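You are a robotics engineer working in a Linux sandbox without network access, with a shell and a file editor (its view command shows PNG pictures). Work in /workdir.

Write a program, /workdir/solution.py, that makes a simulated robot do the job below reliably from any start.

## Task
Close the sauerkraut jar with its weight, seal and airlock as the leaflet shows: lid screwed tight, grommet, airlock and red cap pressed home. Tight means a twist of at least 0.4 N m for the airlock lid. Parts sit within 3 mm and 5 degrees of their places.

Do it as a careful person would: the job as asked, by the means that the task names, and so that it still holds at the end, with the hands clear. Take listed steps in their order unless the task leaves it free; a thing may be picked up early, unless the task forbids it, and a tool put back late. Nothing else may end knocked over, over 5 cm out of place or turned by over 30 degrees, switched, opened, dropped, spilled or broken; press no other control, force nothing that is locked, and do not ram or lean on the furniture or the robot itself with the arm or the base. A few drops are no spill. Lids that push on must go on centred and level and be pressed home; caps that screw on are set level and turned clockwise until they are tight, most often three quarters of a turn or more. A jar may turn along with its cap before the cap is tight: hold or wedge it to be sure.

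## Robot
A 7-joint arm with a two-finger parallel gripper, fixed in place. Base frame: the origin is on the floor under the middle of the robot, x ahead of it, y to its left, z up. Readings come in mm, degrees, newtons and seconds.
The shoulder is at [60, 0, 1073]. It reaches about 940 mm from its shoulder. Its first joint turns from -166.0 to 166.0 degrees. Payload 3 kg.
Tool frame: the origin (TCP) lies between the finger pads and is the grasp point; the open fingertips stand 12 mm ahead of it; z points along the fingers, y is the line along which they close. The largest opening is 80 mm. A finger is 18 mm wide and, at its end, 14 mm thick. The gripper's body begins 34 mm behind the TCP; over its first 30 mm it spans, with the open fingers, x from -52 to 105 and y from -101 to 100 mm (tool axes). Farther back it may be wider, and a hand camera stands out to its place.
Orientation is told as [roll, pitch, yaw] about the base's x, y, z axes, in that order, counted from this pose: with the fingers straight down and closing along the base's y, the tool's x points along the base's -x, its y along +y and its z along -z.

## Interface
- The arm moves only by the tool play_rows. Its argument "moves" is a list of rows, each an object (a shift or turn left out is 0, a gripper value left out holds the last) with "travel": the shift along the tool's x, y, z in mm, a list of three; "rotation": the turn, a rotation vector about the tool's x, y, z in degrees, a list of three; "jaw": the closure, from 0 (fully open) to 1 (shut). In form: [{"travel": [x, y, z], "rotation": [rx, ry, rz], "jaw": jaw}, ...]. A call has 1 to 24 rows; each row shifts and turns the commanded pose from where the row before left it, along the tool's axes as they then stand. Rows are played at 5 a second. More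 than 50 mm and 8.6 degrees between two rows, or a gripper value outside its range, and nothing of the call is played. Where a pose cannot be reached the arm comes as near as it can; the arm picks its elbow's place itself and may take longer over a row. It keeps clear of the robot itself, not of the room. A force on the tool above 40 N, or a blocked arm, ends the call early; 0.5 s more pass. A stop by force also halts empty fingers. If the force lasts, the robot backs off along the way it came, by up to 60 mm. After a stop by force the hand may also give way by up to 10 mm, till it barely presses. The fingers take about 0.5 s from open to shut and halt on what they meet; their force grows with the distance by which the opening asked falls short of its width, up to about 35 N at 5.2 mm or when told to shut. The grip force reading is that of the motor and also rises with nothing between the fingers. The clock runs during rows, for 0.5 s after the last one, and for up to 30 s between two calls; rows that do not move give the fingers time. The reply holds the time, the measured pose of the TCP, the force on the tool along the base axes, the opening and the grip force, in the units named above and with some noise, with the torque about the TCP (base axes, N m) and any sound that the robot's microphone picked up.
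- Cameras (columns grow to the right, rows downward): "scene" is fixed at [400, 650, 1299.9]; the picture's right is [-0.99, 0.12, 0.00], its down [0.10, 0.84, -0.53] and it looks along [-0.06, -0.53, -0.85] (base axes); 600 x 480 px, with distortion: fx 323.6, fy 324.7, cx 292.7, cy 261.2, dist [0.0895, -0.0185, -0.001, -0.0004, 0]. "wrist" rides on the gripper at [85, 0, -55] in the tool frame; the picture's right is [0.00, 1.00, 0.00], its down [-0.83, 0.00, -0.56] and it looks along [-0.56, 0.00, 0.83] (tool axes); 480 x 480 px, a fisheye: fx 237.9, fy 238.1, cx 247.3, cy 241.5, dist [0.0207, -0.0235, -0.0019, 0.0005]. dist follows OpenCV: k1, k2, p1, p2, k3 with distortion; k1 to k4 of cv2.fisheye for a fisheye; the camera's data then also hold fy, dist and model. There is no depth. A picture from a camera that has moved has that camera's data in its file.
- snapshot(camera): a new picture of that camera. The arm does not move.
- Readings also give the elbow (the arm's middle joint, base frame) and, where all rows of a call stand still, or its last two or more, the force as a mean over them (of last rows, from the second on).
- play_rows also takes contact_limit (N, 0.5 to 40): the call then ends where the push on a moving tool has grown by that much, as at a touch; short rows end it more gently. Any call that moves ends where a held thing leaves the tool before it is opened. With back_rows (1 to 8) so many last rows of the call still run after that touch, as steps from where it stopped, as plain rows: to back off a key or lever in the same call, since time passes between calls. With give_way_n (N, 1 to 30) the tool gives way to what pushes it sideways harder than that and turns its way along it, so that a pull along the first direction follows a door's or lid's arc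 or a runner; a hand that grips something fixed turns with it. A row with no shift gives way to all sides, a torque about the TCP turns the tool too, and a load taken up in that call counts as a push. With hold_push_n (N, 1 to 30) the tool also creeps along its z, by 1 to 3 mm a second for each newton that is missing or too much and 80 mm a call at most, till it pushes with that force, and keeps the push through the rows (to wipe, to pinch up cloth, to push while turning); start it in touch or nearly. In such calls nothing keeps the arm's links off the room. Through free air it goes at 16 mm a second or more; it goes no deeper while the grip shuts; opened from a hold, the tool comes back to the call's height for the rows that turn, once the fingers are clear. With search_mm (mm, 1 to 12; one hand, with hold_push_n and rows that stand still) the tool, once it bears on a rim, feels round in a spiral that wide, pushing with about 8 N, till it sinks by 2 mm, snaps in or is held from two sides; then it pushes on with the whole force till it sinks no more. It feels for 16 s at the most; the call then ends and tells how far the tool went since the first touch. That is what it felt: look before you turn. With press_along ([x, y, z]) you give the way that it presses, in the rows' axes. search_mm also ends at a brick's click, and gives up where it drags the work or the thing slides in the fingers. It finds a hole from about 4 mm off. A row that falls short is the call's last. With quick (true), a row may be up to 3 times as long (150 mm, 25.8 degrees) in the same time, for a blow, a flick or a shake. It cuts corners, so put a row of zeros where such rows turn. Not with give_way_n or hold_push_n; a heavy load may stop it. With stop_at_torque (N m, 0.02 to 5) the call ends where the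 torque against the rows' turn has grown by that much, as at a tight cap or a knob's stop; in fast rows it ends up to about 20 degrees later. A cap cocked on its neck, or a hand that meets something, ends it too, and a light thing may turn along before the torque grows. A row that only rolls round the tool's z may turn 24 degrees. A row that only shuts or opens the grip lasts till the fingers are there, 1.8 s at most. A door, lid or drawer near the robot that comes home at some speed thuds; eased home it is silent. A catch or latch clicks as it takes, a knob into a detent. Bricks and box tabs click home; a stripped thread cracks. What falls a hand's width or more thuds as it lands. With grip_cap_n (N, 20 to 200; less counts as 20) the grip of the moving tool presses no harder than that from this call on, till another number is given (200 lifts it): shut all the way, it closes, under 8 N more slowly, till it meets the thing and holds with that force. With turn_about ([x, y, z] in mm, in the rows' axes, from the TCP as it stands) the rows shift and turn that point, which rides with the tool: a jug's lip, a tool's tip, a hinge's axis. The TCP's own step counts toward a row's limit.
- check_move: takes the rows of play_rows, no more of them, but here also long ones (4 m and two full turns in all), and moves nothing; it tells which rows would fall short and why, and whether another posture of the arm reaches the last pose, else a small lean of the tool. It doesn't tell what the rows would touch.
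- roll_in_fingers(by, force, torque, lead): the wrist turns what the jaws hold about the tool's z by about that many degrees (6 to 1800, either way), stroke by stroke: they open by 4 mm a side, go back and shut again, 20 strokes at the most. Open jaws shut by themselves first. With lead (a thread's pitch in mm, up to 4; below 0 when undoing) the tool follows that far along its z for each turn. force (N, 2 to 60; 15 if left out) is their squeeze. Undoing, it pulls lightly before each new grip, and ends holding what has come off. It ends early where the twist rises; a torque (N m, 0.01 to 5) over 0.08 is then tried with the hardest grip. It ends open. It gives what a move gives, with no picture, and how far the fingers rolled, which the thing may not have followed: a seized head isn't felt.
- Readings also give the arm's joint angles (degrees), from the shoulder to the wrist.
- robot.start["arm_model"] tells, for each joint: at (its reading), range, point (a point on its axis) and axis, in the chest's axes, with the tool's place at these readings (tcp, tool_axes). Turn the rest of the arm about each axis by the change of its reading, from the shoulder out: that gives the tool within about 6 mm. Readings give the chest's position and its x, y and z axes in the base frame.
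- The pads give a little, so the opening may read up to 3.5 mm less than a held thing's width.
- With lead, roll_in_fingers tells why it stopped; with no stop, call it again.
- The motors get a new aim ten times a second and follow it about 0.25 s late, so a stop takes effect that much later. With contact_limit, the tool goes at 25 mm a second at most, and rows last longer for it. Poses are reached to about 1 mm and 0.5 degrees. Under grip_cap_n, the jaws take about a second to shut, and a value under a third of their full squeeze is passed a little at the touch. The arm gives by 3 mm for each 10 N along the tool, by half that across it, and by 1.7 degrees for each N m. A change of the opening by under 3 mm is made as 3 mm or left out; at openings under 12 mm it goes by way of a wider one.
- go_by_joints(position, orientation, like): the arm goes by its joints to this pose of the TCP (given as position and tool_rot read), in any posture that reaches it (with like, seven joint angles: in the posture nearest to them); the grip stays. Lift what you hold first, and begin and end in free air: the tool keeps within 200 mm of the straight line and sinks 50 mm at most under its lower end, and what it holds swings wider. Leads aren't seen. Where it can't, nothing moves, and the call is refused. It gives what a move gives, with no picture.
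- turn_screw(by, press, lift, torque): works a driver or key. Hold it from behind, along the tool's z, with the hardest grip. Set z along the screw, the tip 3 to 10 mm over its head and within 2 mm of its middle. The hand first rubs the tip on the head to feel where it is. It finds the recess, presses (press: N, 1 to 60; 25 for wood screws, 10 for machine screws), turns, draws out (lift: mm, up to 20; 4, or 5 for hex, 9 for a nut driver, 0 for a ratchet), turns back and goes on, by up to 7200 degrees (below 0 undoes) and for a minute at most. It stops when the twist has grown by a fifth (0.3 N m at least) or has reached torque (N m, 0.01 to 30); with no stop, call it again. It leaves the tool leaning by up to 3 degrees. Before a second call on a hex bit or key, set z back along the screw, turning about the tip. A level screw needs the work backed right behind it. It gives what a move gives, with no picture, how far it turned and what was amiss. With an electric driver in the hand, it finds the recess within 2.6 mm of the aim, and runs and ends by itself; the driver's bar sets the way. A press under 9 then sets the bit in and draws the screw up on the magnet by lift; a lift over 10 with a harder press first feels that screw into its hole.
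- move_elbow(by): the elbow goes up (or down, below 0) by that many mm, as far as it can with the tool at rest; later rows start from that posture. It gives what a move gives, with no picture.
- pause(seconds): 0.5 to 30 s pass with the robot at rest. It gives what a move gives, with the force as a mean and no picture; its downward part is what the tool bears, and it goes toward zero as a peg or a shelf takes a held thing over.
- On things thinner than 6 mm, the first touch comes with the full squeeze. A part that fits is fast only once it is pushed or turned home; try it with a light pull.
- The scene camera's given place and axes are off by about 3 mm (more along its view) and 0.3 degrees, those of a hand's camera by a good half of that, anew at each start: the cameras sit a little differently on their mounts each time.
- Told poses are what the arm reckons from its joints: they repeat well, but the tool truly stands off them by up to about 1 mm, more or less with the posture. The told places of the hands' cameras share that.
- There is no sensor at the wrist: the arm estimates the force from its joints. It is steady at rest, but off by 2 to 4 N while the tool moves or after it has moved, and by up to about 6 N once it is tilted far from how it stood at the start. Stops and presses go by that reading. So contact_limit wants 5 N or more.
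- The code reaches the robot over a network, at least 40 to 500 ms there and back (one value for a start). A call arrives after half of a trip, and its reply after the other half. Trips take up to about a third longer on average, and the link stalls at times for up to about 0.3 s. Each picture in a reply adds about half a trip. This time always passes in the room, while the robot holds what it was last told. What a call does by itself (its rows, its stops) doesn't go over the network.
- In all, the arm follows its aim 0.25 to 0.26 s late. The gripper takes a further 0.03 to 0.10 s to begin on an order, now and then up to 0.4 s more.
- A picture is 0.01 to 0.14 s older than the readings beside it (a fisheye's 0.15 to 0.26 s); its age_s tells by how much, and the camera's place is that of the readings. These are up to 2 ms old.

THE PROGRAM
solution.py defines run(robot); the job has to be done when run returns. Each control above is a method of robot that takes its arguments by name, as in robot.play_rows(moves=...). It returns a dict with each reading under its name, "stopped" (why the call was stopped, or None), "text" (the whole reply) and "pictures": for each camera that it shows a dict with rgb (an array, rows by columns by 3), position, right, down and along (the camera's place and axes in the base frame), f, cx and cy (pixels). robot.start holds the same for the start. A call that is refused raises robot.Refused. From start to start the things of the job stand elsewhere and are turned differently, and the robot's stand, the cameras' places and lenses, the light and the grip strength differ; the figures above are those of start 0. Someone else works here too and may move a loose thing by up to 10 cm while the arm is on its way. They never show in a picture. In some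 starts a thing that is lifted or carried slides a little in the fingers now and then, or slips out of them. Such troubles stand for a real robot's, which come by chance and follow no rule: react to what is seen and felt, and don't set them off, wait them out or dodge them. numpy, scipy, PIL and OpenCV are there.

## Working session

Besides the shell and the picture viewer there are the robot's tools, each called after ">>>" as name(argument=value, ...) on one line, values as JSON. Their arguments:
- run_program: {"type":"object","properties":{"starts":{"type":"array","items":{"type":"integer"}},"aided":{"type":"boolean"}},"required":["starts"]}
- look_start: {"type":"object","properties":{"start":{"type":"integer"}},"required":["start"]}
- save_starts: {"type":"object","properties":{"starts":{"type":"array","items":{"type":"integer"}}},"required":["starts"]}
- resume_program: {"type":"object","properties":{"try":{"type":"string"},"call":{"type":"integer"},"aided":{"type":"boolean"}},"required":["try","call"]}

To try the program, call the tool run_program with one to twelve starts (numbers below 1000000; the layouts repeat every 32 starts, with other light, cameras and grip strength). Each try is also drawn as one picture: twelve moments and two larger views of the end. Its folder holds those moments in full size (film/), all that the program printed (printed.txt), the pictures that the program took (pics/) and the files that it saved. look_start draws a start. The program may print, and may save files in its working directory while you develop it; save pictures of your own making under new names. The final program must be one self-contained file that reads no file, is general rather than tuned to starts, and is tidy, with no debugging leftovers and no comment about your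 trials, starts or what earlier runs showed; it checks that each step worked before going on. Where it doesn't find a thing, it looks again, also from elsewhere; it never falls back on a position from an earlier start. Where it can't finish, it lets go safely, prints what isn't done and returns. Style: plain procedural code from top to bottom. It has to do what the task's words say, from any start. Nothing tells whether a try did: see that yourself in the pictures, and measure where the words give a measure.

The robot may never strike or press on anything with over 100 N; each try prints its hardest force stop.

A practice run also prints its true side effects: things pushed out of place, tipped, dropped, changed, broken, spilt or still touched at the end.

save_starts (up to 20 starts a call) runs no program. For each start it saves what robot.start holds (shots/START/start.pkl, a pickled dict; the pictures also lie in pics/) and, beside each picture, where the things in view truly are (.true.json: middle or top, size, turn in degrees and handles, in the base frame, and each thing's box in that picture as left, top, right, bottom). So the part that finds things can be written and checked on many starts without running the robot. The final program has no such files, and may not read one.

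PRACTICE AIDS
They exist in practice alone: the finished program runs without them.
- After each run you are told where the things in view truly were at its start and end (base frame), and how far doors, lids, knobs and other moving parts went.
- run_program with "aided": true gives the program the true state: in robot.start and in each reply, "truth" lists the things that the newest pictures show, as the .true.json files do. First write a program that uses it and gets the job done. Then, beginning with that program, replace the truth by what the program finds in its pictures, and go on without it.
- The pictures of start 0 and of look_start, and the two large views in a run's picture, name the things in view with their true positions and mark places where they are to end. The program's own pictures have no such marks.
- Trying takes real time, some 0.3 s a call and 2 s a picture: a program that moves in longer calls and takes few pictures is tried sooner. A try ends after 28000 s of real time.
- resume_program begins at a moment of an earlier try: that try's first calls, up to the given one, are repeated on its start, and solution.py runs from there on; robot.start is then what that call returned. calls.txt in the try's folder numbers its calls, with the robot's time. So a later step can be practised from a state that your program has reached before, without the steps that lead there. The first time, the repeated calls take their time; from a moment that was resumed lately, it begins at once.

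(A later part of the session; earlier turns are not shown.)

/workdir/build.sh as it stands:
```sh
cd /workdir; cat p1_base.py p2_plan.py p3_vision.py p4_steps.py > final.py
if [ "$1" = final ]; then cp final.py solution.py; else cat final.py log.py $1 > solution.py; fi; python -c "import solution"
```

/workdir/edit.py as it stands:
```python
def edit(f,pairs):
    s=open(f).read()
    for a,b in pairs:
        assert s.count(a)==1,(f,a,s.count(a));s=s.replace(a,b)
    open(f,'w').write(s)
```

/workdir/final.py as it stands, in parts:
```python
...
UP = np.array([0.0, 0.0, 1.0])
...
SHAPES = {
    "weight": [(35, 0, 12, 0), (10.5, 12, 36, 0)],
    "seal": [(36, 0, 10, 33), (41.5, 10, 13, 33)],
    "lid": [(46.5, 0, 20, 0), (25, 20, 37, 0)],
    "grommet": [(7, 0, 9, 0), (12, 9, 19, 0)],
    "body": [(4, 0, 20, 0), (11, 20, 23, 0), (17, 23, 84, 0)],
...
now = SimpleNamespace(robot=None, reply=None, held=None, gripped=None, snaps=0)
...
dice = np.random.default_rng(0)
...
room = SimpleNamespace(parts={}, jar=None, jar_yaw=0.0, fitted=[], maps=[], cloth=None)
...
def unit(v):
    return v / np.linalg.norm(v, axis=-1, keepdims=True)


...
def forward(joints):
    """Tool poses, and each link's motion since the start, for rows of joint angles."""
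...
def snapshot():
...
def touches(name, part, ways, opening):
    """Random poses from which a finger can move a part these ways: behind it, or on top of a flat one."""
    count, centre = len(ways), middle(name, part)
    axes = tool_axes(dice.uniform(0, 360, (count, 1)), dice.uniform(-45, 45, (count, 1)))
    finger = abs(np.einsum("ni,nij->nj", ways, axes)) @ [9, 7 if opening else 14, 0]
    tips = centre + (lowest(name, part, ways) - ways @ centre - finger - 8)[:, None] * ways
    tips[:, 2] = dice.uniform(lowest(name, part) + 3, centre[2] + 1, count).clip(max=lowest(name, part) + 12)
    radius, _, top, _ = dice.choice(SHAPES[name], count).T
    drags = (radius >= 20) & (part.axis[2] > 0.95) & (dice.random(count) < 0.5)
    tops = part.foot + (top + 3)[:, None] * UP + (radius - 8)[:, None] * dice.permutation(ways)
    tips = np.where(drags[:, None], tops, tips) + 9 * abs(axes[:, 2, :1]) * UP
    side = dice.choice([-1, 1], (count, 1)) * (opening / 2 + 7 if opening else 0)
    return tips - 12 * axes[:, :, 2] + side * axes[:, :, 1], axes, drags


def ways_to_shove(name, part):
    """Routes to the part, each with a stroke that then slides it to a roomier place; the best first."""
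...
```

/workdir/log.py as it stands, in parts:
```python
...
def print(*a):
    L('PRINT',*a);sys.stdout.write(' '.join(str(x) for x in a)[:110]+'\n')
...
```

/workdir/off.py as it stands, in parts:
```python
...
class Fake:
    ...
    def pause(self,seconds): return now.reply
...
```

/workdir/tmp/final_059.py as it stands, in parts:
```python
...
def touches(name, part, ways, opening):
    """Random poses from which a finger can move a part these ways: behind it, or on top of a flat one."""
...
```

```bash
cd /workdir && awk 'f||/>> assemble lid/{f=1;print}' runs/060_start29038/log.txt | grep -v "^\[[0-9 s]*\]  \. " | cut -c1-420 | head -50
```

```text
[170 313s] >> assemble lid
[172 315s]  plan 1.3s n=108 cost 29 gap 27 slant 15 joints False [ 48.  57.  35.  67. -39.  52. -152.]
[178 325s]  plan 1.3s n=79 cost 44 gap 28 slant 15 joints False [ 53. 64. 25. 47. -11. 63. -53.]
[182 333s]  found v31 lid 0.77 [361. 795. 757.] err [-0.7 -0.9 -0.6] tilt 0.0/0
[184 342s]  plan 1.6s n=0
[184 342s]  plan 2.0s n=0
[184 342s]  plan 3.0s n=0
[184 342s]  plan 3.0s n=0
[184 342s] >> shove lid
[184 342s]  plan 5.4s n=19 cost 160 gap 4 slant 15 joints True [ 74.  71.  -0.  55.  -0.  39. -177.]
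[184 342s]  plan 5.8s n=115 cost 139 gap 17 slant 16 joints True [ 74.  78.  -1.  37.  -1.  49. -172.]
[185 371s]   call go_by_joints 0 {'position': [283.13276064374696, 754.7389678893795, 1100.0], 'orientation': [0.0, 15.859092782990112, -112.87767103264041], 'like': [74.43617703819055, 36.27187382075083, -0.7886109396566029, 66.39310658149475, -1.5592707041475122, 61.5956640690857, -172.7019352881588]} clock: 371.4 position: [283.2, 755.0, 1099.9] tool_rot: [0.1, 15.9, -113.0] ft_force: [3.8, -1.4, 0.4] torque: [0.2
[186 374s]   call play_rows 7 {} clock: 373.9 position: [299.3, 814.3, 837.6] tool_rot: [0.1, 15.8, -112.6] ft_force: [3.8, 2.1, 2.2] torque: [-0.32, 0.39, -0.09] opening: 79.6 finger_force: 0.0 joint angles: [73.6, 70.5, 0.7, 44.5, -3.3, 49.4, -171.8] elbow: [151.0, 312.1, 1101.1] joints allow a turn about the tool's z of: [300.0, -40.0] chest position: [0.1, -0.0, 1073.0] chest axes: [[1.0, 0.0, 0.0], [0.0, 1.0, 0.
[186 374s]  ROUTE [300.3 814.8 792.9] [300.3 814.8 837.9] [[0.37, 0.92, 0.11], [0.89, -0.39, 0.25], [0.27, 0.0, -0.96]] shift [-25.  0.  0.] drags True opening 80 gap 17.308662624275172
[187 375s]   call play_rows 1 {} clock: 374.8 position: [299.3, 814.3, 837.9] tool_rot: [0.1, 15.8, -112.6] ft_force: [3.8, 2.1, 2.0] mean force: [3.82, 2.0, 2.0] torque: [-0.34, 0.38, -0.09] opening: 79.6 finger_force: 0.1 joint angles: [73.6, 70.4, 0.7, 44.6, -3.3, 49.4, -171.8] elbow: [151.0, 312.1, 1101.1] joints allow a turn about the tool's z of: [300.0, -40.0] chest position: [0.1, -0.0, 1073.0] chest axes: [[
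[188 378s]   call play_rows 10 {'contact_limit': 7} clock: 377.5 position: [301.1, 815.1, 792.6] tool_rot: [-0.2, 15.8, -113.0] ft_force: [3.4, 1.5, 2.4] torque: [0.04, 0.23, -0.11] opening: 79.6 finger_force: 0.0 joint angles: [73.3, 78.7, 1.2, 36.1, -3.5, 49.5, -171.7] elbow: [152.0, 312.9, 1054.0] joints allow a turn about the tool's z of: [300.0, -40.0] chest position: [0.1, -0.0, 1073.0] chest axes: [[1.0, 0.0, 
[189 379s]   call play_rows 4 {'contact_limit': 6} clock: 379.4 position: [301.2, 815.3, 790.6] tool_rot: [0.3, 16.0, -112.9] ft_force: [3.9, 1.4, 2.7] torque: [-0.17, 0.4, -0.04] opening: 79.6 finger_force: 0.0 joint angles: [73.5, 79.2, 0.9, 35.6, -3.9, 49.4, -171.4] elbow: [151.0, 313.1, 1050.8] joints allow a turn about the tool's z of: [300.0, -40.0] chest position: [0.1, -0.0, 1073.0] chest axes: [[1.0, 0.0, 0.
[190 381s]   call play_rows 5 {'hold_push_n': 6, 'press_along': [-0.2732724986910143, -0.0, 0.9619366618749747]} clock: 381.2 position: [275.4, 815.2, 790.4] tool_rot: [0.0, 15.9, -113.0] ft_force: [5.8, 2.1, 5.3] torque: [-0.34, 0.3, 0.11] opening: 79.6 finger_force: 0.1 joint angles: [75.1, 74.3, 1.0, 44.6, -4.6, 45.4, -169.0] elbow: [143.1, 316.0, 1078.9] joints allow a turn about the tool's z of: [300.0, -40.0] c
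[191 384s]   call play_rows 9 {'contact_limit': 8} clock: 383.8 position: [276.1, 814.9, 831.7] tool_rot: [0.0, 15.9, -113.0] ft_force: [2.9, 2.1, 0.9] torque: [-0.44, 0.11, -0.04] opening: 79.6 finger_force: 0.1 joint angles: [74.7, 68.4, 1.6, 49.3, -5.1, 46.7, -168.9] elbow: [142.9, 312.9, 1113.0] joints allow a turn about the tool's z of: [300.0, -40.0] chest position: [0.1, -0.0, 1073.0] chest axes: [[1.0, 0.0, 0
[193 385s] END real 368 cpu 82 snaps 0 weight[ 0  1 884]0 seal[ 0 -1 912]0 float[-107 125 765]0 lid[-12 151 758]0 grommet[-113 -14 749]0 body[150  7 757]90 cap[-179 152 746]0
```

```bash
cd /workdir && cat > solution.py <<'E'
def run(robot):
    print(robot.start["text"][:900])
    r = robot.pause(seconds=1)
    print(r["text"][:500])
    robot.snapshot(camera="wrist")
    robot.snapshot(camera="scene")
E
```

```text
(no output)
```

>>> resume_program(try="059_start29038", call=158, aided=true)

```text
start 29038: the program ran to its end; ended at 326 s after 3 calls; force stops 0; side effects: kj lid is still touched; picture: runs/061_start29038/film.png
truly, at the start (base frame, mm): glass pickling weight middle [8.0, 681.0, 758.0], turned -169.0 degrees; jar seal middle [143.0, 551.0, 746.0], turned -59.0 degrees; airlock float middle [243.0, 770.0, 765.0], turned -74.0 degrees; airlock lid middle [362.0, 796.0, 758.0], turned 176.0 degrees; rubber grommet middle [237.0, 631.0, 749.0], turned -41.0 degrees; airlock body middle [500.0, 652.0, 757.0], turned -166.0 degrees; airlock cap middle [171.0, 797.0, 746.0], turned -91.0 degrees
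truly, at the end (base frame, mm): glass pickling weight middle [350.0, 646.0, 884.0], turned 161.0 degrees; jar seal middle [350.0, 645.0, 912.0], turned -73.0 degrees; airlock float middle [243.0, 770.0, 765.0], turned -74.0 degrees; airlock lid middle [312.0, 796.0, 763.0], turned 176.0 degrees; airlock body middle [500.0, 652.0, 757.0], turned -166.0 degrees; airlock cap middle [171.0, 797.0, 746.0], turned -91.0 degrees; sauerkraut jar middle [350.0, 645.0, 832.0], turned 0.0 degrees; airlock leaflet middle [138.0, 1014.0, 873.0], turned 2.0 degrees
clock: 323.7
position: [238.1, 815.1, 773.7]
tool_rot: [-0.5, -24.9, 45.7]
ft_force: [4.8, -0.1, 6.0]
torque: [-0.4, 0.09, -0.08]
opening: 79.9
finger_force: 0.7
joint angles: [74.9, 70.8, 7.2, 55.5, -33.9, 36.8, 54.9]
elbow: [135.0, 316.9, 1099.9]
joints allow a turn about the tool's z of: [70.0, -270.0]
chest position: [0.1, -0.1, 1073.0]
chest axes: [[1.0, 0.0, 0.0], [0.0, 1.0, 0.0001], [0.0, -0.0001, 1.0]]
clock: 325.4
position: [238.0, 815.2, 773.7]
tool_rot: [-0.5, -24.8, 45.7]
ft_force: [4.7, -0.1, 6.1]
mean force: [4.72, -0.13, 6.12]
torque: [-0.38, 0.08, -0.08]
opening: 79.9
finger_force: 0.9
joint angles: [74.9, 70.8, 7.2, 55.4, -33.8, 36.9, 54.9]
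elbow: [135.0, 317.0, 1099.0]
chest position: [0.1, -0.1, 1073.0]
chest axes: [[1.0, 0.0, 0.0], [0.0, 1.0, 0.0002], [0.0, -0.0002, 1.0]]
```

>>> resume_program(try="059_start29038", call=159, aided=true)

```text
start 29038: the program ran to its end; ended at 327 s after 3 calls; force stops 1, the hardest at 40 N; side effects: none; picture: runs/062_start29038/film.png
truly, at the start (base frame, mm): glass pickling weight middle [8.0, 681.0, 758.0], turned -169.0 degrees; jar seal middle [143.0, 551.0, 746.0], turned -59.0 degrees; airlock float middle [243.0, 770.0, 765.0], turned -74.0 degrees; airlock lid middle [362.0, 796.0, 758.0], turned 176.0 degrees; rubber grommet middle [237.0, 631.0, 749.0], turned -41.0 degrees; airlock body middle [500.0, 652.0, 757.0], turned -166.0 degrees; airlock cap middle [171.0, 797.0, 746.0], turned -91.0 degrees
truly, at the end (base frame, mm): glass pickling weight middle [350.0, 646.0, 884.0], turned 161.0 degrees; jar seal middle [350.0, 645.0, 912.0], turned -73.0 degrees; airlock float middle [243.0, 770.0, 765.0], turned -74.0 degrees; airlock lid middle [313.0, 795.0, 758.0], turned 176.0 degrees; airlock body middle [500.0, 652.0, 757.0], turned -166.0 degrees; airlock cap middle [171.0, 797.0, 746.0], turned -91.0 degrees; sauerkraut jar middle [350.0, 645.0, 832.0], turned 0.0 degrees; airlock leaflet middle [138.0, 1014.0, 873.0], turned 2.0 degrees
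clock: 324.7
position: [237.8, 814.4, 773.3]
tool_rot: [-1.0, -24.7, 45.8]
ft_force: [3.6, 0.7, 1.1]
torque: [-0.04, 0.28, 0.14]
opening: 79.7
finger_force: 0.0
joint angles: [75.1, 70.8, 7.1, 55.5, -33.9, 37.2, 54.9]
elbow: [134.0, 316.9, 1099.9]
joints allow a turn about the tool's z of: [70.0, -270.0]
chest position: [0.1, -0.0, 1073.0]
chest axes: [[1.0, 0.0, 0.0], [0.0, 1.0, 0.0], [0.0, 0.0, 1.0]]
stops so far: 1, the hardest at 40 N
stopped in row 2: the force on the tool passed its limit at 40 N (the readings are from after the stop); the commanded pose is now the measured one
clock: 326.4
position: [237.8, 814.7, 773.8]
tool_rot: [-0.8, -24.8, 45.8]
ft_force: [3.5, 0.6, 0.9]
mean force: [3.61, 0.66, 0.91]
torque: [-0.01, 0.28, 0.15]
opening: 79.7
finger_force: 0.0
joint angles: [75.0, 70.7, 7.1, 55.5, -33.9, 37.1, 54.9]
elbow: [134.0, 316.9, 1099.9]
chest position: [0.1, -0.0, 1073.0]
chest axes: [[1.0, 0.0, 0.0], [0.0, 1.0, 0.0], [0.0, 0.0, 1.0]]
stops so far: 1, the hardest at 40 N
```

```bash
cd /workdir && ls runs/061_start29038/pics runs/062_start29038/pics; python - <<'E'
from PIL import Image
import glob,json
a=sorted(glob.glob('runs/061_start29038/pics/*_wrist.png'))[-1]
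b=sorted(glob.glob('runs/062_start29038/pics/*_wrist.png'))[-1]
c=sorted(glob.glob('runs/061_start29038/pics/*_scene.png'))[-1]
W=Image.new('RGB',(720*2+600,720))
W.paste(Image.open(a).convert('RGB').resize((720,720)),(0,0));W.paste(Image.open(b).convert('RGB').resize((720,720)),(720,0));W.paste(Image.open(c).convert('RGB'),(1440,0))
W.save('tmp/m.png')
E
```

```text
runs/061_start29038/pics:
193_wrist.json
193_wrist.png
194_scene.json
194_scene.png

runs/062_start29038/pics:
195_wrist.json
195_wrist.png
196_scene.json
196_scene.png
```

View /workdir/tmp/m.png

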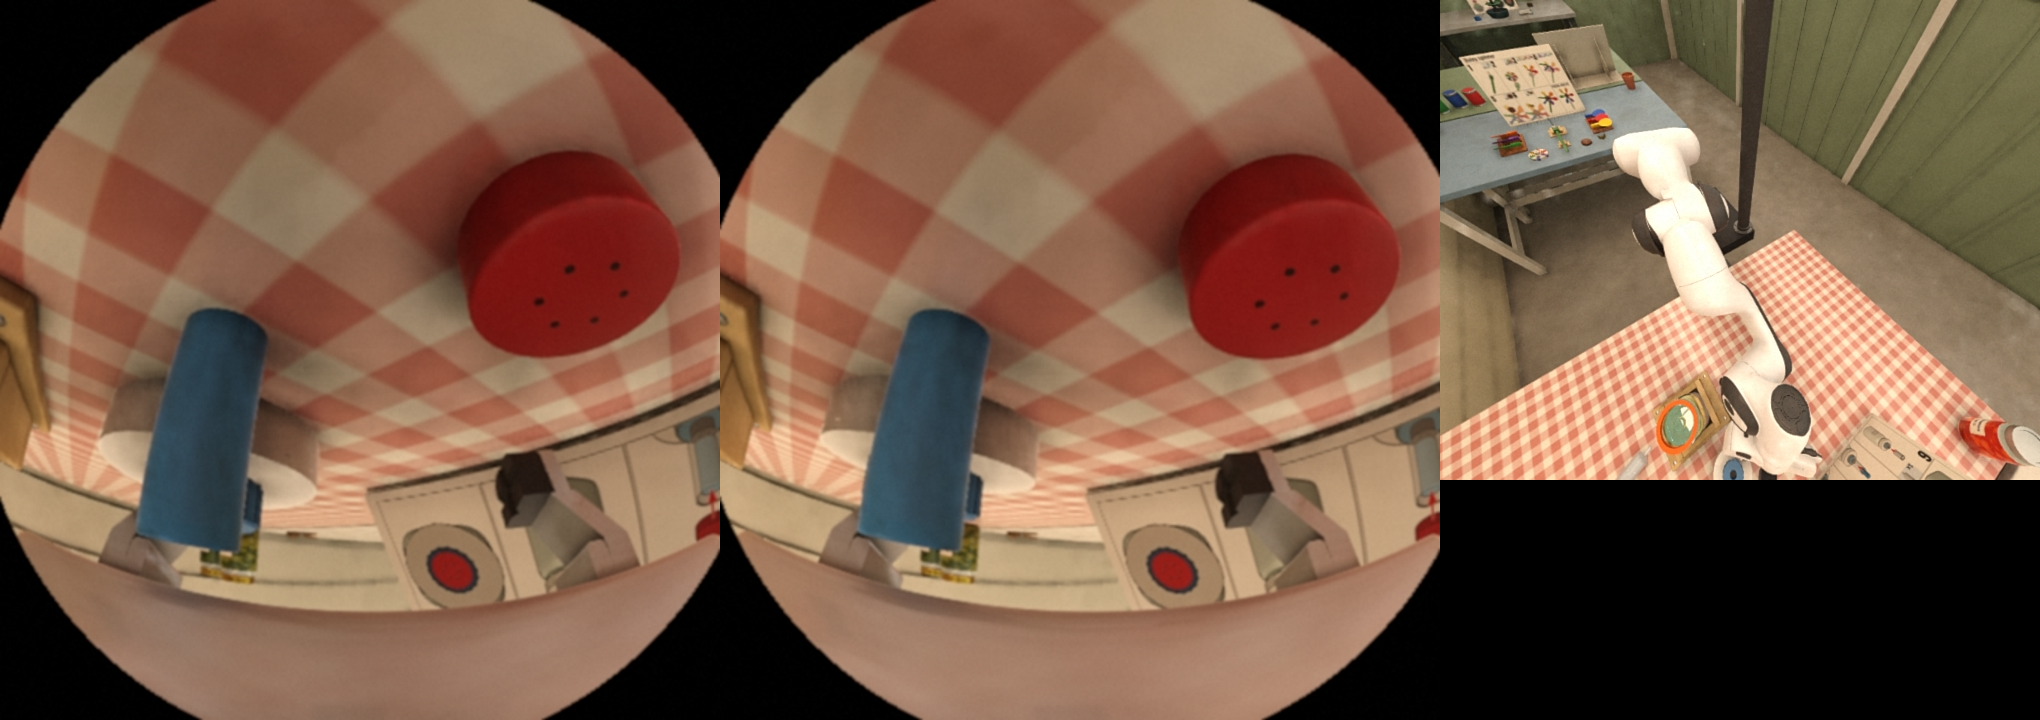

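```bash
cd /workdir && cp tmp/final_059.py solution.py && grep -l ">> shove" runs/*/log.txt | while read f; do d=$(dirname $f); s=${d##*start}; echo "$d L$((s%32)) $(grep '>> shove' $f | awk '{print $5}' | tr '\n' ' ')"; done; cat t55.py | head -50; ls runs/060_start29038/*.pkl | tail -8
```

```text
runs/027_start134 L6 grommet grommet 
runs/027_start142 L14 lid 
runs/027_start157 L29 body body 
runs/027_start160 L0 grommet body 
runs/028_start162 L2 grommet grommet grommet grommet grommet grommet grommet grommet grommet grommet grommet grommet 
runs/028_start163 L3 seal seal seal seal seal seal seal seal seal seal seal 
runs/038_start206 L14 lid body body 
runs/039_start161 L1 grommet grommet grommet grommet grommet grommet grommet grommet grommet grommet grommet 
runs/052_start180 L20 grommet grommet grommet 
runs/057_start238 L14 lid 
runs/060_start29038 L14 lid 
from offp import *
from t35 import layout,truep
import t35
for k in map(int,sys.argv[1:]):
    t=layout(k);o=f'{k:2}'
    for n in SHAPES:room.parts[n]=truep(t,n,room.parts[n])
    for n in SHAPES:
        r=ways_to_grip(n,room.parts[n],grips)
        if not r or r[0].gap<5:
            o+=f' | {n[:2]} '+(f'std gap {r[0].gap:.0f}' if r else 'no std')
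            r=ways_to_grip(n,room.parts[n],rough_grips)
            o+=(f' rough gap {r[0].gap:3.0f} slant {angle_between(r[0].axes[:,2],-UP):2.0f} lam {angle_between(r[0].axes[:,2],-room.parts[n].axis):.0f} y.a {r[0].axes[:,1]@room.parts[n].axis:.2f} op {r[0].opening} cost {r[0].cost:.0f}' if r else ' no rough')
        room.fitted.append(n);room.parts.pop(n)
    print(o,flush=True)
runs/060_start29038/v025.pkl
runs/060_start29038/v026.pkl
runs/060_start29038/v027.pkl
runs/060_start29038/v028.pkl
runs/060_start29038/v029.pkl
runs/060_start29038/v030.pkl
runs/060_start29038/v031.pkl
runs/060_start29038/v032.pkl
```

```bash
cd /workdir && cp p4_steps.py tmp/p4_059.py && python - <<'E'
from edit import edit
edit('p4_steps.py',[('''    drags = (radius >= 20) & (part.axis[2] > 0.95) & (dice.random(count) < 0.5)
    tops = part.foot + (top + 3)[:, None] * UP + (radius - 8)[:, None] * dice.permutation(ways)
''','''    spokes = (radius - 8)[:, None] * dice.permutation(ways)
    # A finger near the leading edge would tip the part up.
    steady = (spokes * ways).sum(axis=1) + top < SHAPES[name][0][0]
    drags = steady & (radius >= 20) & (part.axis[2] > 0.95) & (dice.random(count) < 0.6)
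    tops = part.foot + (top + 3)[:, None] * UP + spokes
''')])
E
sh build.sh final; cat > t65.py <<'E'
import pickle,sys,importlib.util,numpy as np,time
def load(f):
    s=importlib.util.spec_from_file_location('m',f);m=importlib.util.module_from_spec(s);s.loader.exec_module(m);return m
f,seed=sys.argv[1],int(sys.argv[2])
m=load(f)
import glob,re
for run in ('060_start29038','057_start238'):
    c=[int(re.match(r'\[(\d+)',l).group(1)) for l in open(f'runs/{run}/log.txt') if '>> shove lid' in l][0]
    st,maps,cloth,T,armv,j=pickle.load(open(f'runs/{run}/s{c:03}.pkl','rb'))
    vars(m.camera).update(st['camera']);vars(m.room).update(st['room']);vars(m.arm).update(armv)
    m.room.maps,m.room.cloth=maps,cloth
    p,a,_=m.forward(np.array([j]))
    m.now.reply={'joint angles':j,'position':p[0],'tool_rot':m.Rotation.from_matrix(a[0]@m.TOOL_DOWN).as_euler('xyz',degrees=True)}
    m.dice=np.random.default_rng(seed)
    part=m.room.parts['lid'];r=m.ways_to_shove('lid',part)
    if r:
        q=r[0];tips=[q.place+12*q.axes[:,2]+s*(q.opening/2+7 if q.opening else 0)*q.axes[:,1] for s in(-1,1)]
        tip=min(tips,key=lambda t:np.linalg.norm((t-part.foot)[:2]))-part.foot
        print(f,run,len(r),f'cost {q.cost:.0f} gap {q.gap:.0f} drags {q.drags} shift {q.shift.round()} lead {tip@m.unit(q.shift):.0f} h {tip[2]:.0f}')
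    else:print(f,run,'none')
E
nproc; for s in 1 2 3; do OMP_NUM_THREADS=1 python t65.py final.py $s & OMP_NUM_THREADS=1 python t65.py tmp/final_059.py $s & done | sort; wait
```

```text
2
final.py 057_start238 33 cost 129 gap 18 drags True shift [-48. -13.   0.] lead 4 h 43
final.py 057_start238 38 cost 137 gap 21 drags True shift [-43. -25.   0.] lead 4 h 43
final.py 057_start238 54 cost 108 gap 13 drags True shift [-77.  21.   0.] lead -12 h 42
final.py 060_start29038 15 cost 139 gap 8 drags True shift [-48. -13.   0.] lead 4 h 43
final.py 060_start29038 21 cost 114 gap 10 drags True shift [-77.  21.   0.] lead -4 h 42
final.py 060_start29038 31 cost 125 gap 3 drags True shift [-116.   31.    0.] lead 0 h 42
tmp/final_059.py 057_start238 55 cost 119 gap 17 drags True shift [-50.   0.   0.] lead 16 h 43
tmp/final_059.py 057_start238 61 cost 126 gap 20 drags True shift [-48.  13.   0.] lead 17 h 43
tmp/final_059.py 057_start238 65 cost 101 gap 13 drags True shift [-116.   31.    0.] lead 37 h 25
tmp/final_059.py 060_start29038 23 cost 129 gap 10 drags True shift [-50.   0.   0.] lead 16 h 43
tmp/final_059.py 060_start29038 25 cost 139 gap 15 drags True shift [-24.   6.   0.] lead 17 h 43
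tmp/final_059.py 060_start29038 39 cost 113 gap 12 drags True shift [-77.  21.   0.] lead 37 h 25
```

```bash
cd /workdir && sh build.sh final && diff solution.py tmp/final_059.py; awk 'length>120' solution.py | wc -l; python -c "
print([s%32 for s in (32024,33049,34042,35035,36028,37053,38046,39039,40014,41006,42030,43022)])"
```

```text
1050,1054c1050,1051
<     spokes = (radius - 8)[:, None] * dice.permutation(ways)
<     # A finger near the leading edge would tip the part up.
<     steady = (spokes * ways).sum(axis=1) + top < SHAPES[name][0][0]
<     drags = steady & (radius >= 20) & (part.axis[2] > 0.95) & (dice.random(count) < 0.6)
<     tops = part.foot + (top + 3)[:, None] * UP + spokes
---
>     drags = (radius >= 20) & (part.axis[2] > 0.95) & (dice.random(count) < 0.5)
>     tops = part.foot + (top + 3)[:, None] * UP + (radius - 8)[:, None] * dice.permutation(ways)
0
[24, 25, 26, 27, 28, 29, 30, 31, 14, 14, 14, 14]
```

>>> run_program(starts=[32024,33049,34042,35035,36028,37053,38046,39039,40014,41006,42030,43022], aided=false)

```text
start 32024: the program ran to its end; ended at 805 s after 460 calls; force stops 0; side effects: none; picture: runs/063_start32024/film.png
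truly, at the start (base frame, mm): glass pickling weight middle [738.0, 353.0, 758.0], turned 55.0 degrees; jar seal middle [524.0, 267.0, 746.0], turned 103.0 degrees; airlock float middle [656.0, 360.0, 765.0], turned 68.0 degrees; airlock lid middle [765.0, 104.0, 758.0], turned 178.0 degrees; rubber grommet middle [660.0, -57.0, 749.0], turned 81.0 degrees; airlock body middle [717.0, -9.0, 757.0], turned 122.0 degrees; airlock cap middle [773.0, 247.0, 746.0], turned -3.0 degrees; sauerkraut jar middle [595.0, 100.0, 832.0], turned -90.0 degrees
truly, at the end (base frame, mm): glass pickling weight middle [595.0, 100.0, 884.0], turned 38.0 degrees; airlock lid middle [595.0, 100.0, 921.0], turned -10.0 degrees; rubber grommet middle [595.0, 100.0, 941.0], turned 86.0 degrees; airlock body middle [595.0, 100.0, 974.0], turned 76.0 degrees; airlock cap middle [595.0, 100.0, 1013.0], turned 55.0 degrees; sauerkraut jar middle [595.0, 100.0, 832.0], turned -92.0 degrees
weight: seen 1.1 mm from its place
seal: seen 0.1 mm from its place
lid: tight at 0.90 N m
lid: seen 0.7 mm from its place
grommet: seen 0.3 mm from its place
body: seen 0.5 mm from its place
float: seen 0.3 mm from its place
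cap: seen 0.4 mm from its place
The jar is closed

start 33049: the program ran to its end; ended at 1116 s after 602 calls; force stops 0; side effects: none; picture: runs/063_start33049/film.png
truly, at the start (base frame, mm): glass pickling weight middle [753.0, 128.0, 758.0], turned -148.0 degrees; jar seal middle [769.0, 302.0, 746.0], turned -37.0 degrees; airlock float middle [438.0, 403.0, 765.0], turned -112.0 degrees; airlock lid middle [648.0, -199.0, 758.0], turned 179.0 degrees; rubber grommet middle [602.0, -101.0, 749.0], turned 123.0 degrees; airlock body middle [692.0, -31.0, 757.0], turned 74.0 degrees; airlock cap middle [655.0, 339.0, 746.0], turned 56.0 degrees; sauerkraut jar middle [595.0, 100.0, 832.0], turned -90.0 degrees
truly, at the end (base frame, mm): glass pickling weight middle [596.0, 99.0, 884.0], turned 177.0 degrees; airlock lid middle [595.0, 100.0, 921.0], turned 13.0 degrees; airlock body middle [595.0, 100.0, 974.0], turned -133.0 degrees; airlock cap middle [595.0, 100.0, 1013.0], turned 40.0 degrees; sauerkraut jar middle [595.0, 100.0, 832.0], turned -94.0 degrees
weight: seen 0.5 mm from its place
seal: seen 0.1 mm from its place
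lid: tight at 1.11 N m
lid: seen 0.5 mm from its place
grommet: seen 0.4 mm from its place
Trouble with the body: the body has moved
Trouble with the body: the body did not go in
While backing off: stopped in row 12: the held thing left the tool; the commanded pose is now the measured one
Trouble with the body: the held thing left the tool; the commanded pose is now the measured one
body: seen 0.7 mm from its place
float: seen 1.4 mm from its place
cap: seen 0.7 mm from its place
The jar is closed

start 34042: the program ran to its end; ended at 977 s after 535 calls; force stops 0; side effects: none; picture: runs/063_start34042/film.png
truly, at the start (base frame, mm): glass pickling weight middle [440.0, 160.0, 758.0], turned 167.0 degrees; jar seal middle [754.0, 223.0, 746.0], turned 80.0 degrees; airlock float middle [658.0, 209.0, 765.0], turned 80.0 degrees; airlock lid middle [549.0, -132.0, 758.0], turned 157.0 degrees; rubber grommet middle [731.0, -46.0, 749.0], turned -78.0 degrees; airlock body middle [704.0, -207.0, 757.0], turned 63.0 degrees; airlock cap middle [627.0, 372.0, 746.0], turned 11.0 degrees; sauerkraut jar middle [595.0, 50.0, 832.0], turned -90.0 degrees
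truly, at the end (base frame, mm): glass pickling weight middle [596.0, 50.0, 884.0], turned 147.0 degrees; airlock lid middle [595.0, 50.0, 921.0], turned -22.0 degrees; airlock body middle [595.0, 50.0, 974.0], turned 76.0 degrees; airlock cap middle [595.0, 50.0, 1013.0], turned -19.0 degrees; sauerkraut jar middle [595.0, 50.0, 832.0], turned -94.0 degrees
weight: seen 0.9 mm from its place
seal: seen 0.5 mm from its place
Trouble with the lid: the lid has moved
lid: tight at 1.04 N m
lid: seen 1.3 mm from its place
grommet: seen 0.7 mm from its place
body: seen 0.2 mm from its place
float: seen 1.0 mm from its place
cap: seen 0.8 mm from its place
The jar is closed

start 35035: the program ran to its end; ended at 977 s after 565 calls; force stops 0; side effects: none; picture: runs/063_start35035/film.png
truly, at the start (base frame, mm): glass pickling weight middle [679.0, 291.0, 758.0], turned 38.0 degrees; jar seal middle [430.0, 354.0, 746.0], turned -173.0 degrees; airlock float middle [520.0, 218.0, 765.0], turned -102.0 degrees; airlock lid middle [520.0, -67.0, 758.0], turned 37.0 degrees; rubber grommet middle [777.0, 127.0, 749.0], turned 173.0 degrees; airlock body middle [636.0, -158.0, 757.0], turned 61.0 degrees; airlock cap middle [726.0, 62.0, 746.0], turned -139.0 degrees; sauerkraut jar middle [595.0, 100.0, 832.0], turned -90.0 degrees
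truly, at the end (base frame, mm): glass pickling weight middle [595.0, 100.0, 884.0], turned 21.0 degrees; airlock lid middle [595.0, 100.0, 921.0], turned -134.0 degrees; rubber grommet middle [595.0, 100.0, 940.0], turned 59.0 degrees; airlock body middle [595.0, 100.0, 974.0], turned -100.0 degrees; airlock cap middle [595.0, 100.0, 1013.0], turned -140.0 degrees; sauerkraut jar middle [595.0, 100.0, 832.0], turned -91.0 degrees
weight: seen 0.8 mm from its place
seal: seen 0.4 mm from its place
lid: tight at 1.11 N m
lid: seen 0.6 mm from its place
Trouble with the grommet: the grommet has moved
grommet: seen 0.9 mm from its place
body: seen 0.8 mm from its place
float: seen 0.2 mm from its place
cap: seen 0.5 mm from its place
The jar is closed

start 36028: the program ran to its end; ended at 815 s after 486 calls; force stops 0; side effects: none; picture: runs/063_start36028/film.png
truly, at the start (base frame, mm): glass pickling weight middle [802.0, 235.0, 758.0], turned 98.0 degrees; jar seal middle [751.0, 80.0, 746.0], turned -132.0 degrees; airlock float middle [457.0, 376.0, 765.0], turned 81.0 degrees; airlock lid middle [554.0, -92.0, 758.0], turned -14.0 degrees; rubber grommet middle [721.0, 169.0, 749.0], turned -170.0 degrees; airlock body middle [659.0, -76.0, 757.0], turned -84.0 degrees; airlock cap middle [684.0, 351.0, 746.0], turned 68.0 degrees; sauerkraut jar middle [595.0, 100.0, 832.0], turned -90.0 degrees
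truly, at the end (base frame, mm): glass pickling weight middle [596.0, 99.0, 884.0], turned 78.0 degrees; airlock lid middle [595.0, 100.0, 921.0], turned 169.0 degrees; rubber grommet middle [595.0, 100.0, 941.0], turned -179.0 degrees; airlock body middle [595.0, 100.0, 974.0], turned -67.0 degrees; airlock cap middle [595.0, 100.0, 1013.0], turned 53.0 degrees; sauerkraut jar middle [595.0, 100.0, 832.0], turned -94.0 degrees
weight: seen 0.5 mm from its place
seal: seen 0.2 mm from its place
lid: tight at 1.13 N m
lid: seen 0.9 mm from its place
grommet: seen 0.4 mm from its place
body: seen 0.3 mm from its place
float: seen 0.9 mm from its place
cap: seen 0.7 mm from its place
The jar is closed

start 37053: the program ran to its end; ended at 982 s after 575 calls; force stops 0; side effects: none; picture: runs/063_start37053/film.png
truly, at the start (base frame, mm): glass pickling weight middle [411.0, 282.0, 758.0], turned 19.0 degrees; jar seal middle [648.0, 548.0, 746.0], turned 145.0 degrees; airlock float middle [473.0, 588.0, 765.0], turned 172.0 degrees; airlock lid middle [664.0, 296.0, 758.0], turned 61.0 degrees; rubber grommet middle [565.0, 620.0, 749.0], turned -129.0 degrees; airlock body middle [684.0, 427.0, 757.0], turned 139.0 degrees; airlock cap middle [357.0, 631.0, 746.0], turned -139.0 degrees; sauerkraut jar middle [491.0, 421.0, 832.0], turned -45.0 degrees
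truly, at the end (base frame, mm): airlock lid middle [491.0, 421.0, 921.0], turned -100.0 degrees; airlock body middle [491.0, 421.0, 974.0], turned -42.0 degrees; airlock cap middle [491.0, 421.0, 1013.0], turned -169.0 degrees; sauerkraut jar middle [491.0, 421.0, 832.0], turned -49.0 degrees
Trouble with the weight: stopped in row 6: the held thing left the tool; the commanded pose is now the measured one
weight: seen 1.3 mm from its place
seal: seen 0.7 mm from its place
Trouble with the lid: stopped in row 4: the held thing left the tool; the commanded pose is now the measured one
lid: tight at 0.88 N m
lid: seen 0.9 mm from its place
grommet: seen 0.2 mm from its place
body: seen 1.1 mm from its place
float: seen 0.8 mm from its place
cap: seen 0.4 mm from its place
The jar is closed

start 38046: the program ran to its end; ended at 494 s after 252 calls; force stops 0; side effects: none; picture: runs/063_start38046/film.png
truly, at the start (base frame, mm): glass pickling weight middle [518.0, 275.0, 758.0], turned -101.0 degrees; jar seal middle [762.0, 173.0, 746.0], turned 40.0 degrees; airlock float middle [475.0, 368.0, 765.0], turned 21.0 degrees; airlock lid middle [646.0, -77.0, 758.0], turned -107.0 degrees; rubber grommet middle [746.0, -125.0, 749.0], turned -140.0 degrees; airlock body middle [755.0, 39.0, 757.0], turned -176.0 degrees; airlock cap middle [818.0, 433.0, 746.0], turned -175.0 degrees; sauerkraut jar middle [595.0, 100.0, 832.0], turned -90.0 degrees
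truly, at the end (base frame, mm): glass pickling weight middle [592.0, 101.0, 885.0], turned 146.0 degrees; jar seal middle [762.0, 173.0, 746.0], turned 40.0 degrees; airlock float middle [475.0, 368.0, 765.0], turned 21.0 degrees; airlock lid middle [646.0, -77.0, 758.0], turned -107.0 degrees; rubber grommet middle [746.0, -125.0, 749.0], turned -140.0 degrees; airlock body middle [755.0, 39.0, 757.0], turned -176.0 degrees; airlock cap middle [818.0, 433.0, 746.0], turned -175.0 degrees; sauerkraut jar middle [595.0, 100.0, 832.0], turned -92.0 degrees; drying block middle [795.0, -60.0, 752.0], turned -90.0 degrees
Trouble with the weight: stopped in row 5: the held thing left the tool; the commanded pose is now the measured one
Trouble with the weight: the fingers missed the weight
Trouble with the weight: the fingers missed the weight
Trouble with the weight: there is no clear way
Trouble with the weight: there is no clear way
Trouble with the weight: the fingers missed the weight
Trouble with the weight: the fingers missed the weight
Trouble with the weight: there is no clear way
Trouble with the weight: there is no clear way
Trouble with the weight: the fingers missed the weight
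Trouble with the weight: the fingers missed the weight
Trouble with the weight: there is no clear way
Not done: weight, seal, lid, grommet, body, float, cap

start 39039: the program ran to its end; ended at 925 s after 514 calls; force stops 0; side effects: none; picture: runs/063_start39039/film.png
truly, at the start (base frame, mm): glass pickling weight middle [539.0, -297.0, 758.0], turned -145.0 degrees; jar seal middle [597.0, 0.0, 746.0], turned -55.0 degrees; airlock float middle [583.0, 89.0, 765.0], turned 120.0 degrees; airlock lid middle [700.0, -354.0, 758.0], turned 91.0 degrees; rubber grommet middle [873.0, -37.0, 749.0], turned 166.0 degrees; airlock body middle [798.0, -53.0, 757.0], turned 41.0 degrees; airlock cap middle [746.0, 175.0, 746.0], turned -156.0 degrees; sauerkraut jar middle [645.0, -150.0, 832.0], turned -90.0 degrees
truly, at the end (base frame, mm): glass pickling weight middle [645.0, -150.0, 884.0], turned -135.0 degrees; airlock lid middle [645.0, -150.0, 921.0], turned -80.0 degrees; rubber grommet middle [645.0, -150.0, 941.0], turned 150.0 degrees; airlock body middle [645.0, -150.0, 974.0], turned 86.0 degrees; airlock cap middle [645.0, -150.0, 1013.0], turned 171.0 degrees; sauerkraut jar middle [645.0, -150.0, 832.0], turned -95.0 degrees
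weight: seen 0.9 mm from its place
Trouble with the seal: the seal has moved
seal: seen 0.8 mm from its place
lid: tight at 0.88 N m
lid: seen 0.4 mm from its place
grommet: seen 0.8 mm from its place
body: seen 1.3 mm from its place
float: seen 0.8 mm from its place
cap: seen 0.7 mm from its place
The jar is closed

start 40014: the program ran to its end; ended at 1069 s after 561 calls; force stops 0; side effects: none; picture: runs/063_start40014/film.png
truly, at the start (base frame, mm): glass pickling weight middle [8.0, 681.0, 758.0], turned -169.0 degrees; jar seal middle [143.0, 551.0, 746.0], turned -59.0 degrees; airlock float middle [243.0, 770.0, 765.0], turned -74.0 degrees; airlock lid middle [362.0, 796.0, 758.0], turned 176.0 degrees; rubber grommet middle [237.0, 631.0, 749.0], turned -41.0 degrees; airlock body middle [500.0, 652.0, 757.0], turned -166.0 degrees; airlock cap middle [171.0, 797.0, 746.0], turned -91.0 degrees; sauerkraut jar middle [350.0, 645.0, 832.0], turned 0.0 degrees
truly, at the end (base frame, mm): airlock lid middle [350.0, 645.0, 921.0], turned -21.0 degrees; airlock body middle [350.0, 645.0, 974.0], turned 148.0 degrees; airlock cap middle [350.0, 645.0, 1013.0], turned -120.0 degrees; sauerkraut jar middle [350.0, 645.0, 832.0], turned -5.0 degrees
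weight: seen 1.0 mm from its place
seal: seen 0.4 mm from its place
lid: tight at 1.12 N m
lid: seen 0.5 mm from its place
grommet: seen 0.5 mm from its place
body: seen 0.5 mm from its place
float: seen 1.1 mm from its place
cap: seen 0.3 mm from its place
The jar is closed

start 41006: the program ran to its end; ended at 4 s after 10 calls; force stops 0; side effects: none; picture: runs/063_start41006/film.png
truly, at the start (base frame, mm): glass pickling weight middle [8.0, 681.0, 758.0], turned -169.0 degrees; jar seal middle [143.0, 551.0, 746.0], turned -59.0 degrees; airlock float middle [243.0, 770.0, 765.0], turned -74.0 degrees; airlock lid middle [362.0, 796.0, 758.0], turned 176.0 degrees; rubber grommet middle [237.0, 631.0, 749.0], turned -41.0 degrees; airlock body middle [500.0, 652.0, 757.0], turned -166.0 degrees; airlock cap middle [171.0, 797.0, 746.0], turned -91.0 degrees
truly, at the end (base frame, mm): glass pickling weight middle [8.0, 681.0, 758.0], turned -169.0 degrees; jar seal middle [143.0, 551.0, 746.0], turned -59.0 degrees; airlock float middle [243.0, 770.0, 765.0], turned -74.0 degrees; airlock lid middle [362.0, 796.0, 758.0], turned 176.0 degrees; rubber grommet middle [237.0, 631.0, 749.0], turned -41.0 degrees; airlock body middle [500.0, 652.0, 757.0], turned -166.0 degrees; airlock cap middle [171.0, 797.0, 746.0], turned -91.0 degrees
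Stopped: there is no clear way
Not done: weight, seal, lid, grommet, body, float, cap

start 42030: the program ran to its end; ended at 1014 s after 575 calls; force stops 0; side effects: none; picture: runs/063_start42030/film.png
truly, at the start (base frame, mm): glass pickling weight middle [8.0, 681.0, 758.0], turned -169.0 degrees; jar seal middle [143.0, 551.0, 746.0], turned -59.0 degrees; airlock float middle [243.0, 770.0, 765.0], turned -74.0 degrees; airlock lid middle [362.0, 796.0, 758.0], turned 176.0 degrees; rubber grommet middle [237.0, 631.0, 749.0], turned -41.0 degrees; airlock body middle [500.0, 652.0, 757.0], turned -166.0 degrees; airlock cap middle [171.0, 797.0, 746.0], turned -91.0 degrees; sauerkraut jar middle [350.0, 645.0, 832.0], turned 0.0 degrees
truly, at the end (base frame, mm): airlock lid middle [350.0, 645.0, 921.0], turned -29.0 degrees; airlock body middle [350.0, 645.0, 974.0], turned 148.0 degrees; airlock cap middle [350.0, 645.0, 1013.0], turned -121.0 degrees; sauerkraut jar middle [350.0, 645.0, 832.0], turned -4.0 degrees
weight: seen 0.9 mm from its place
seal: seen 0.1 mm from its place
Trouble with the lid: the fingers met something on their way to the lid
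lid: tight at 0.90 N m
lid: seen 1.2 mm from its place
grommet: seen 0.6 mm from its place
body: seen 0.4 mm from its place
float: seen 1.3 mm from its place
cap: seen 0.3 mm from its place
The jar is closed

start 43022: the program ran to its end; ended at 1133 s after 581 calls; force stops 0; side effects: none; picture: runs/063_start43022/film.png
truly, at the start (base frame, mm): glass pickling weight middle [8.0, 681.0, 758.0], turned -169.0 degrees; jar seal middle [143.0, 551.0, 746.0], turned -59.0 degrees; airlock float middle [243.0, 770.0, 765.0], turned -74.0 degrees; airlock lid middle [362.0, 796.0, 758.0], turned 176.0 degrees; rubber grommet middle [237.0, 631.0, 749.0], turned -41.0 degrees; airlock body middle [500.0, 652.0, 757.0], turned -166.0 degrees; airlock cap middle [171.0, 797.0, 746.0], turned -91.0 degrees; sauerkraut jar middle [350.0, 645.0, 832.0], turned 0.0 degrees
truly, at the end (base frame, mm): glass pickling weight middle [350.0, 645.0, 884.0], turned 156.0 degrees; airlock lid middle [350.0, 645.0, 921.0], turned -29.0 degrees; airlock body middle [350.0, 645.0, 974.0], turned 162.0 degrees; airlock cap middle [350.0, 645.0, 1013.0], turned -106.0 degrees; sauerkraut jar middle [350.0, 645.0, 832.0], turned -4.0 degrees
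weight: seen 1.1 mm from its place
seal: seen 0.4 mm from its place
Trouble with the lid: the fingers met something on their way to the lid
lid: tight at 0.91 N m
lid: seen 1.0 mm from its place
grommet: seen 0.5 mm from its place
body: seen 0.9 mm from its place
float: seen 0.5 mm from its place
cap: seen 0.2 mm from its place
The jar is closed
```

```bash
cd /workdir && cp solution.py tmp/final_063.py; cat runs/063_start41006/calls.txt; ls runs/063_start41006 runs/063_start41006/pics
```

```text
1 0.8 s play_rows
2 3.8 s play_rows
runs/063_start41006:
calls.txt
film
film.png
pics
printed.txt
solution.py

runs/063_start41006/pics:
000_scene.json
000_scene.png
000_wrist.json
000_wrist.png
```

>>> save_starts(starts=[41006])

```text
shots/41006: start.pkl, pics/000_scene.true.json, pics/000_wrist.true.json
```

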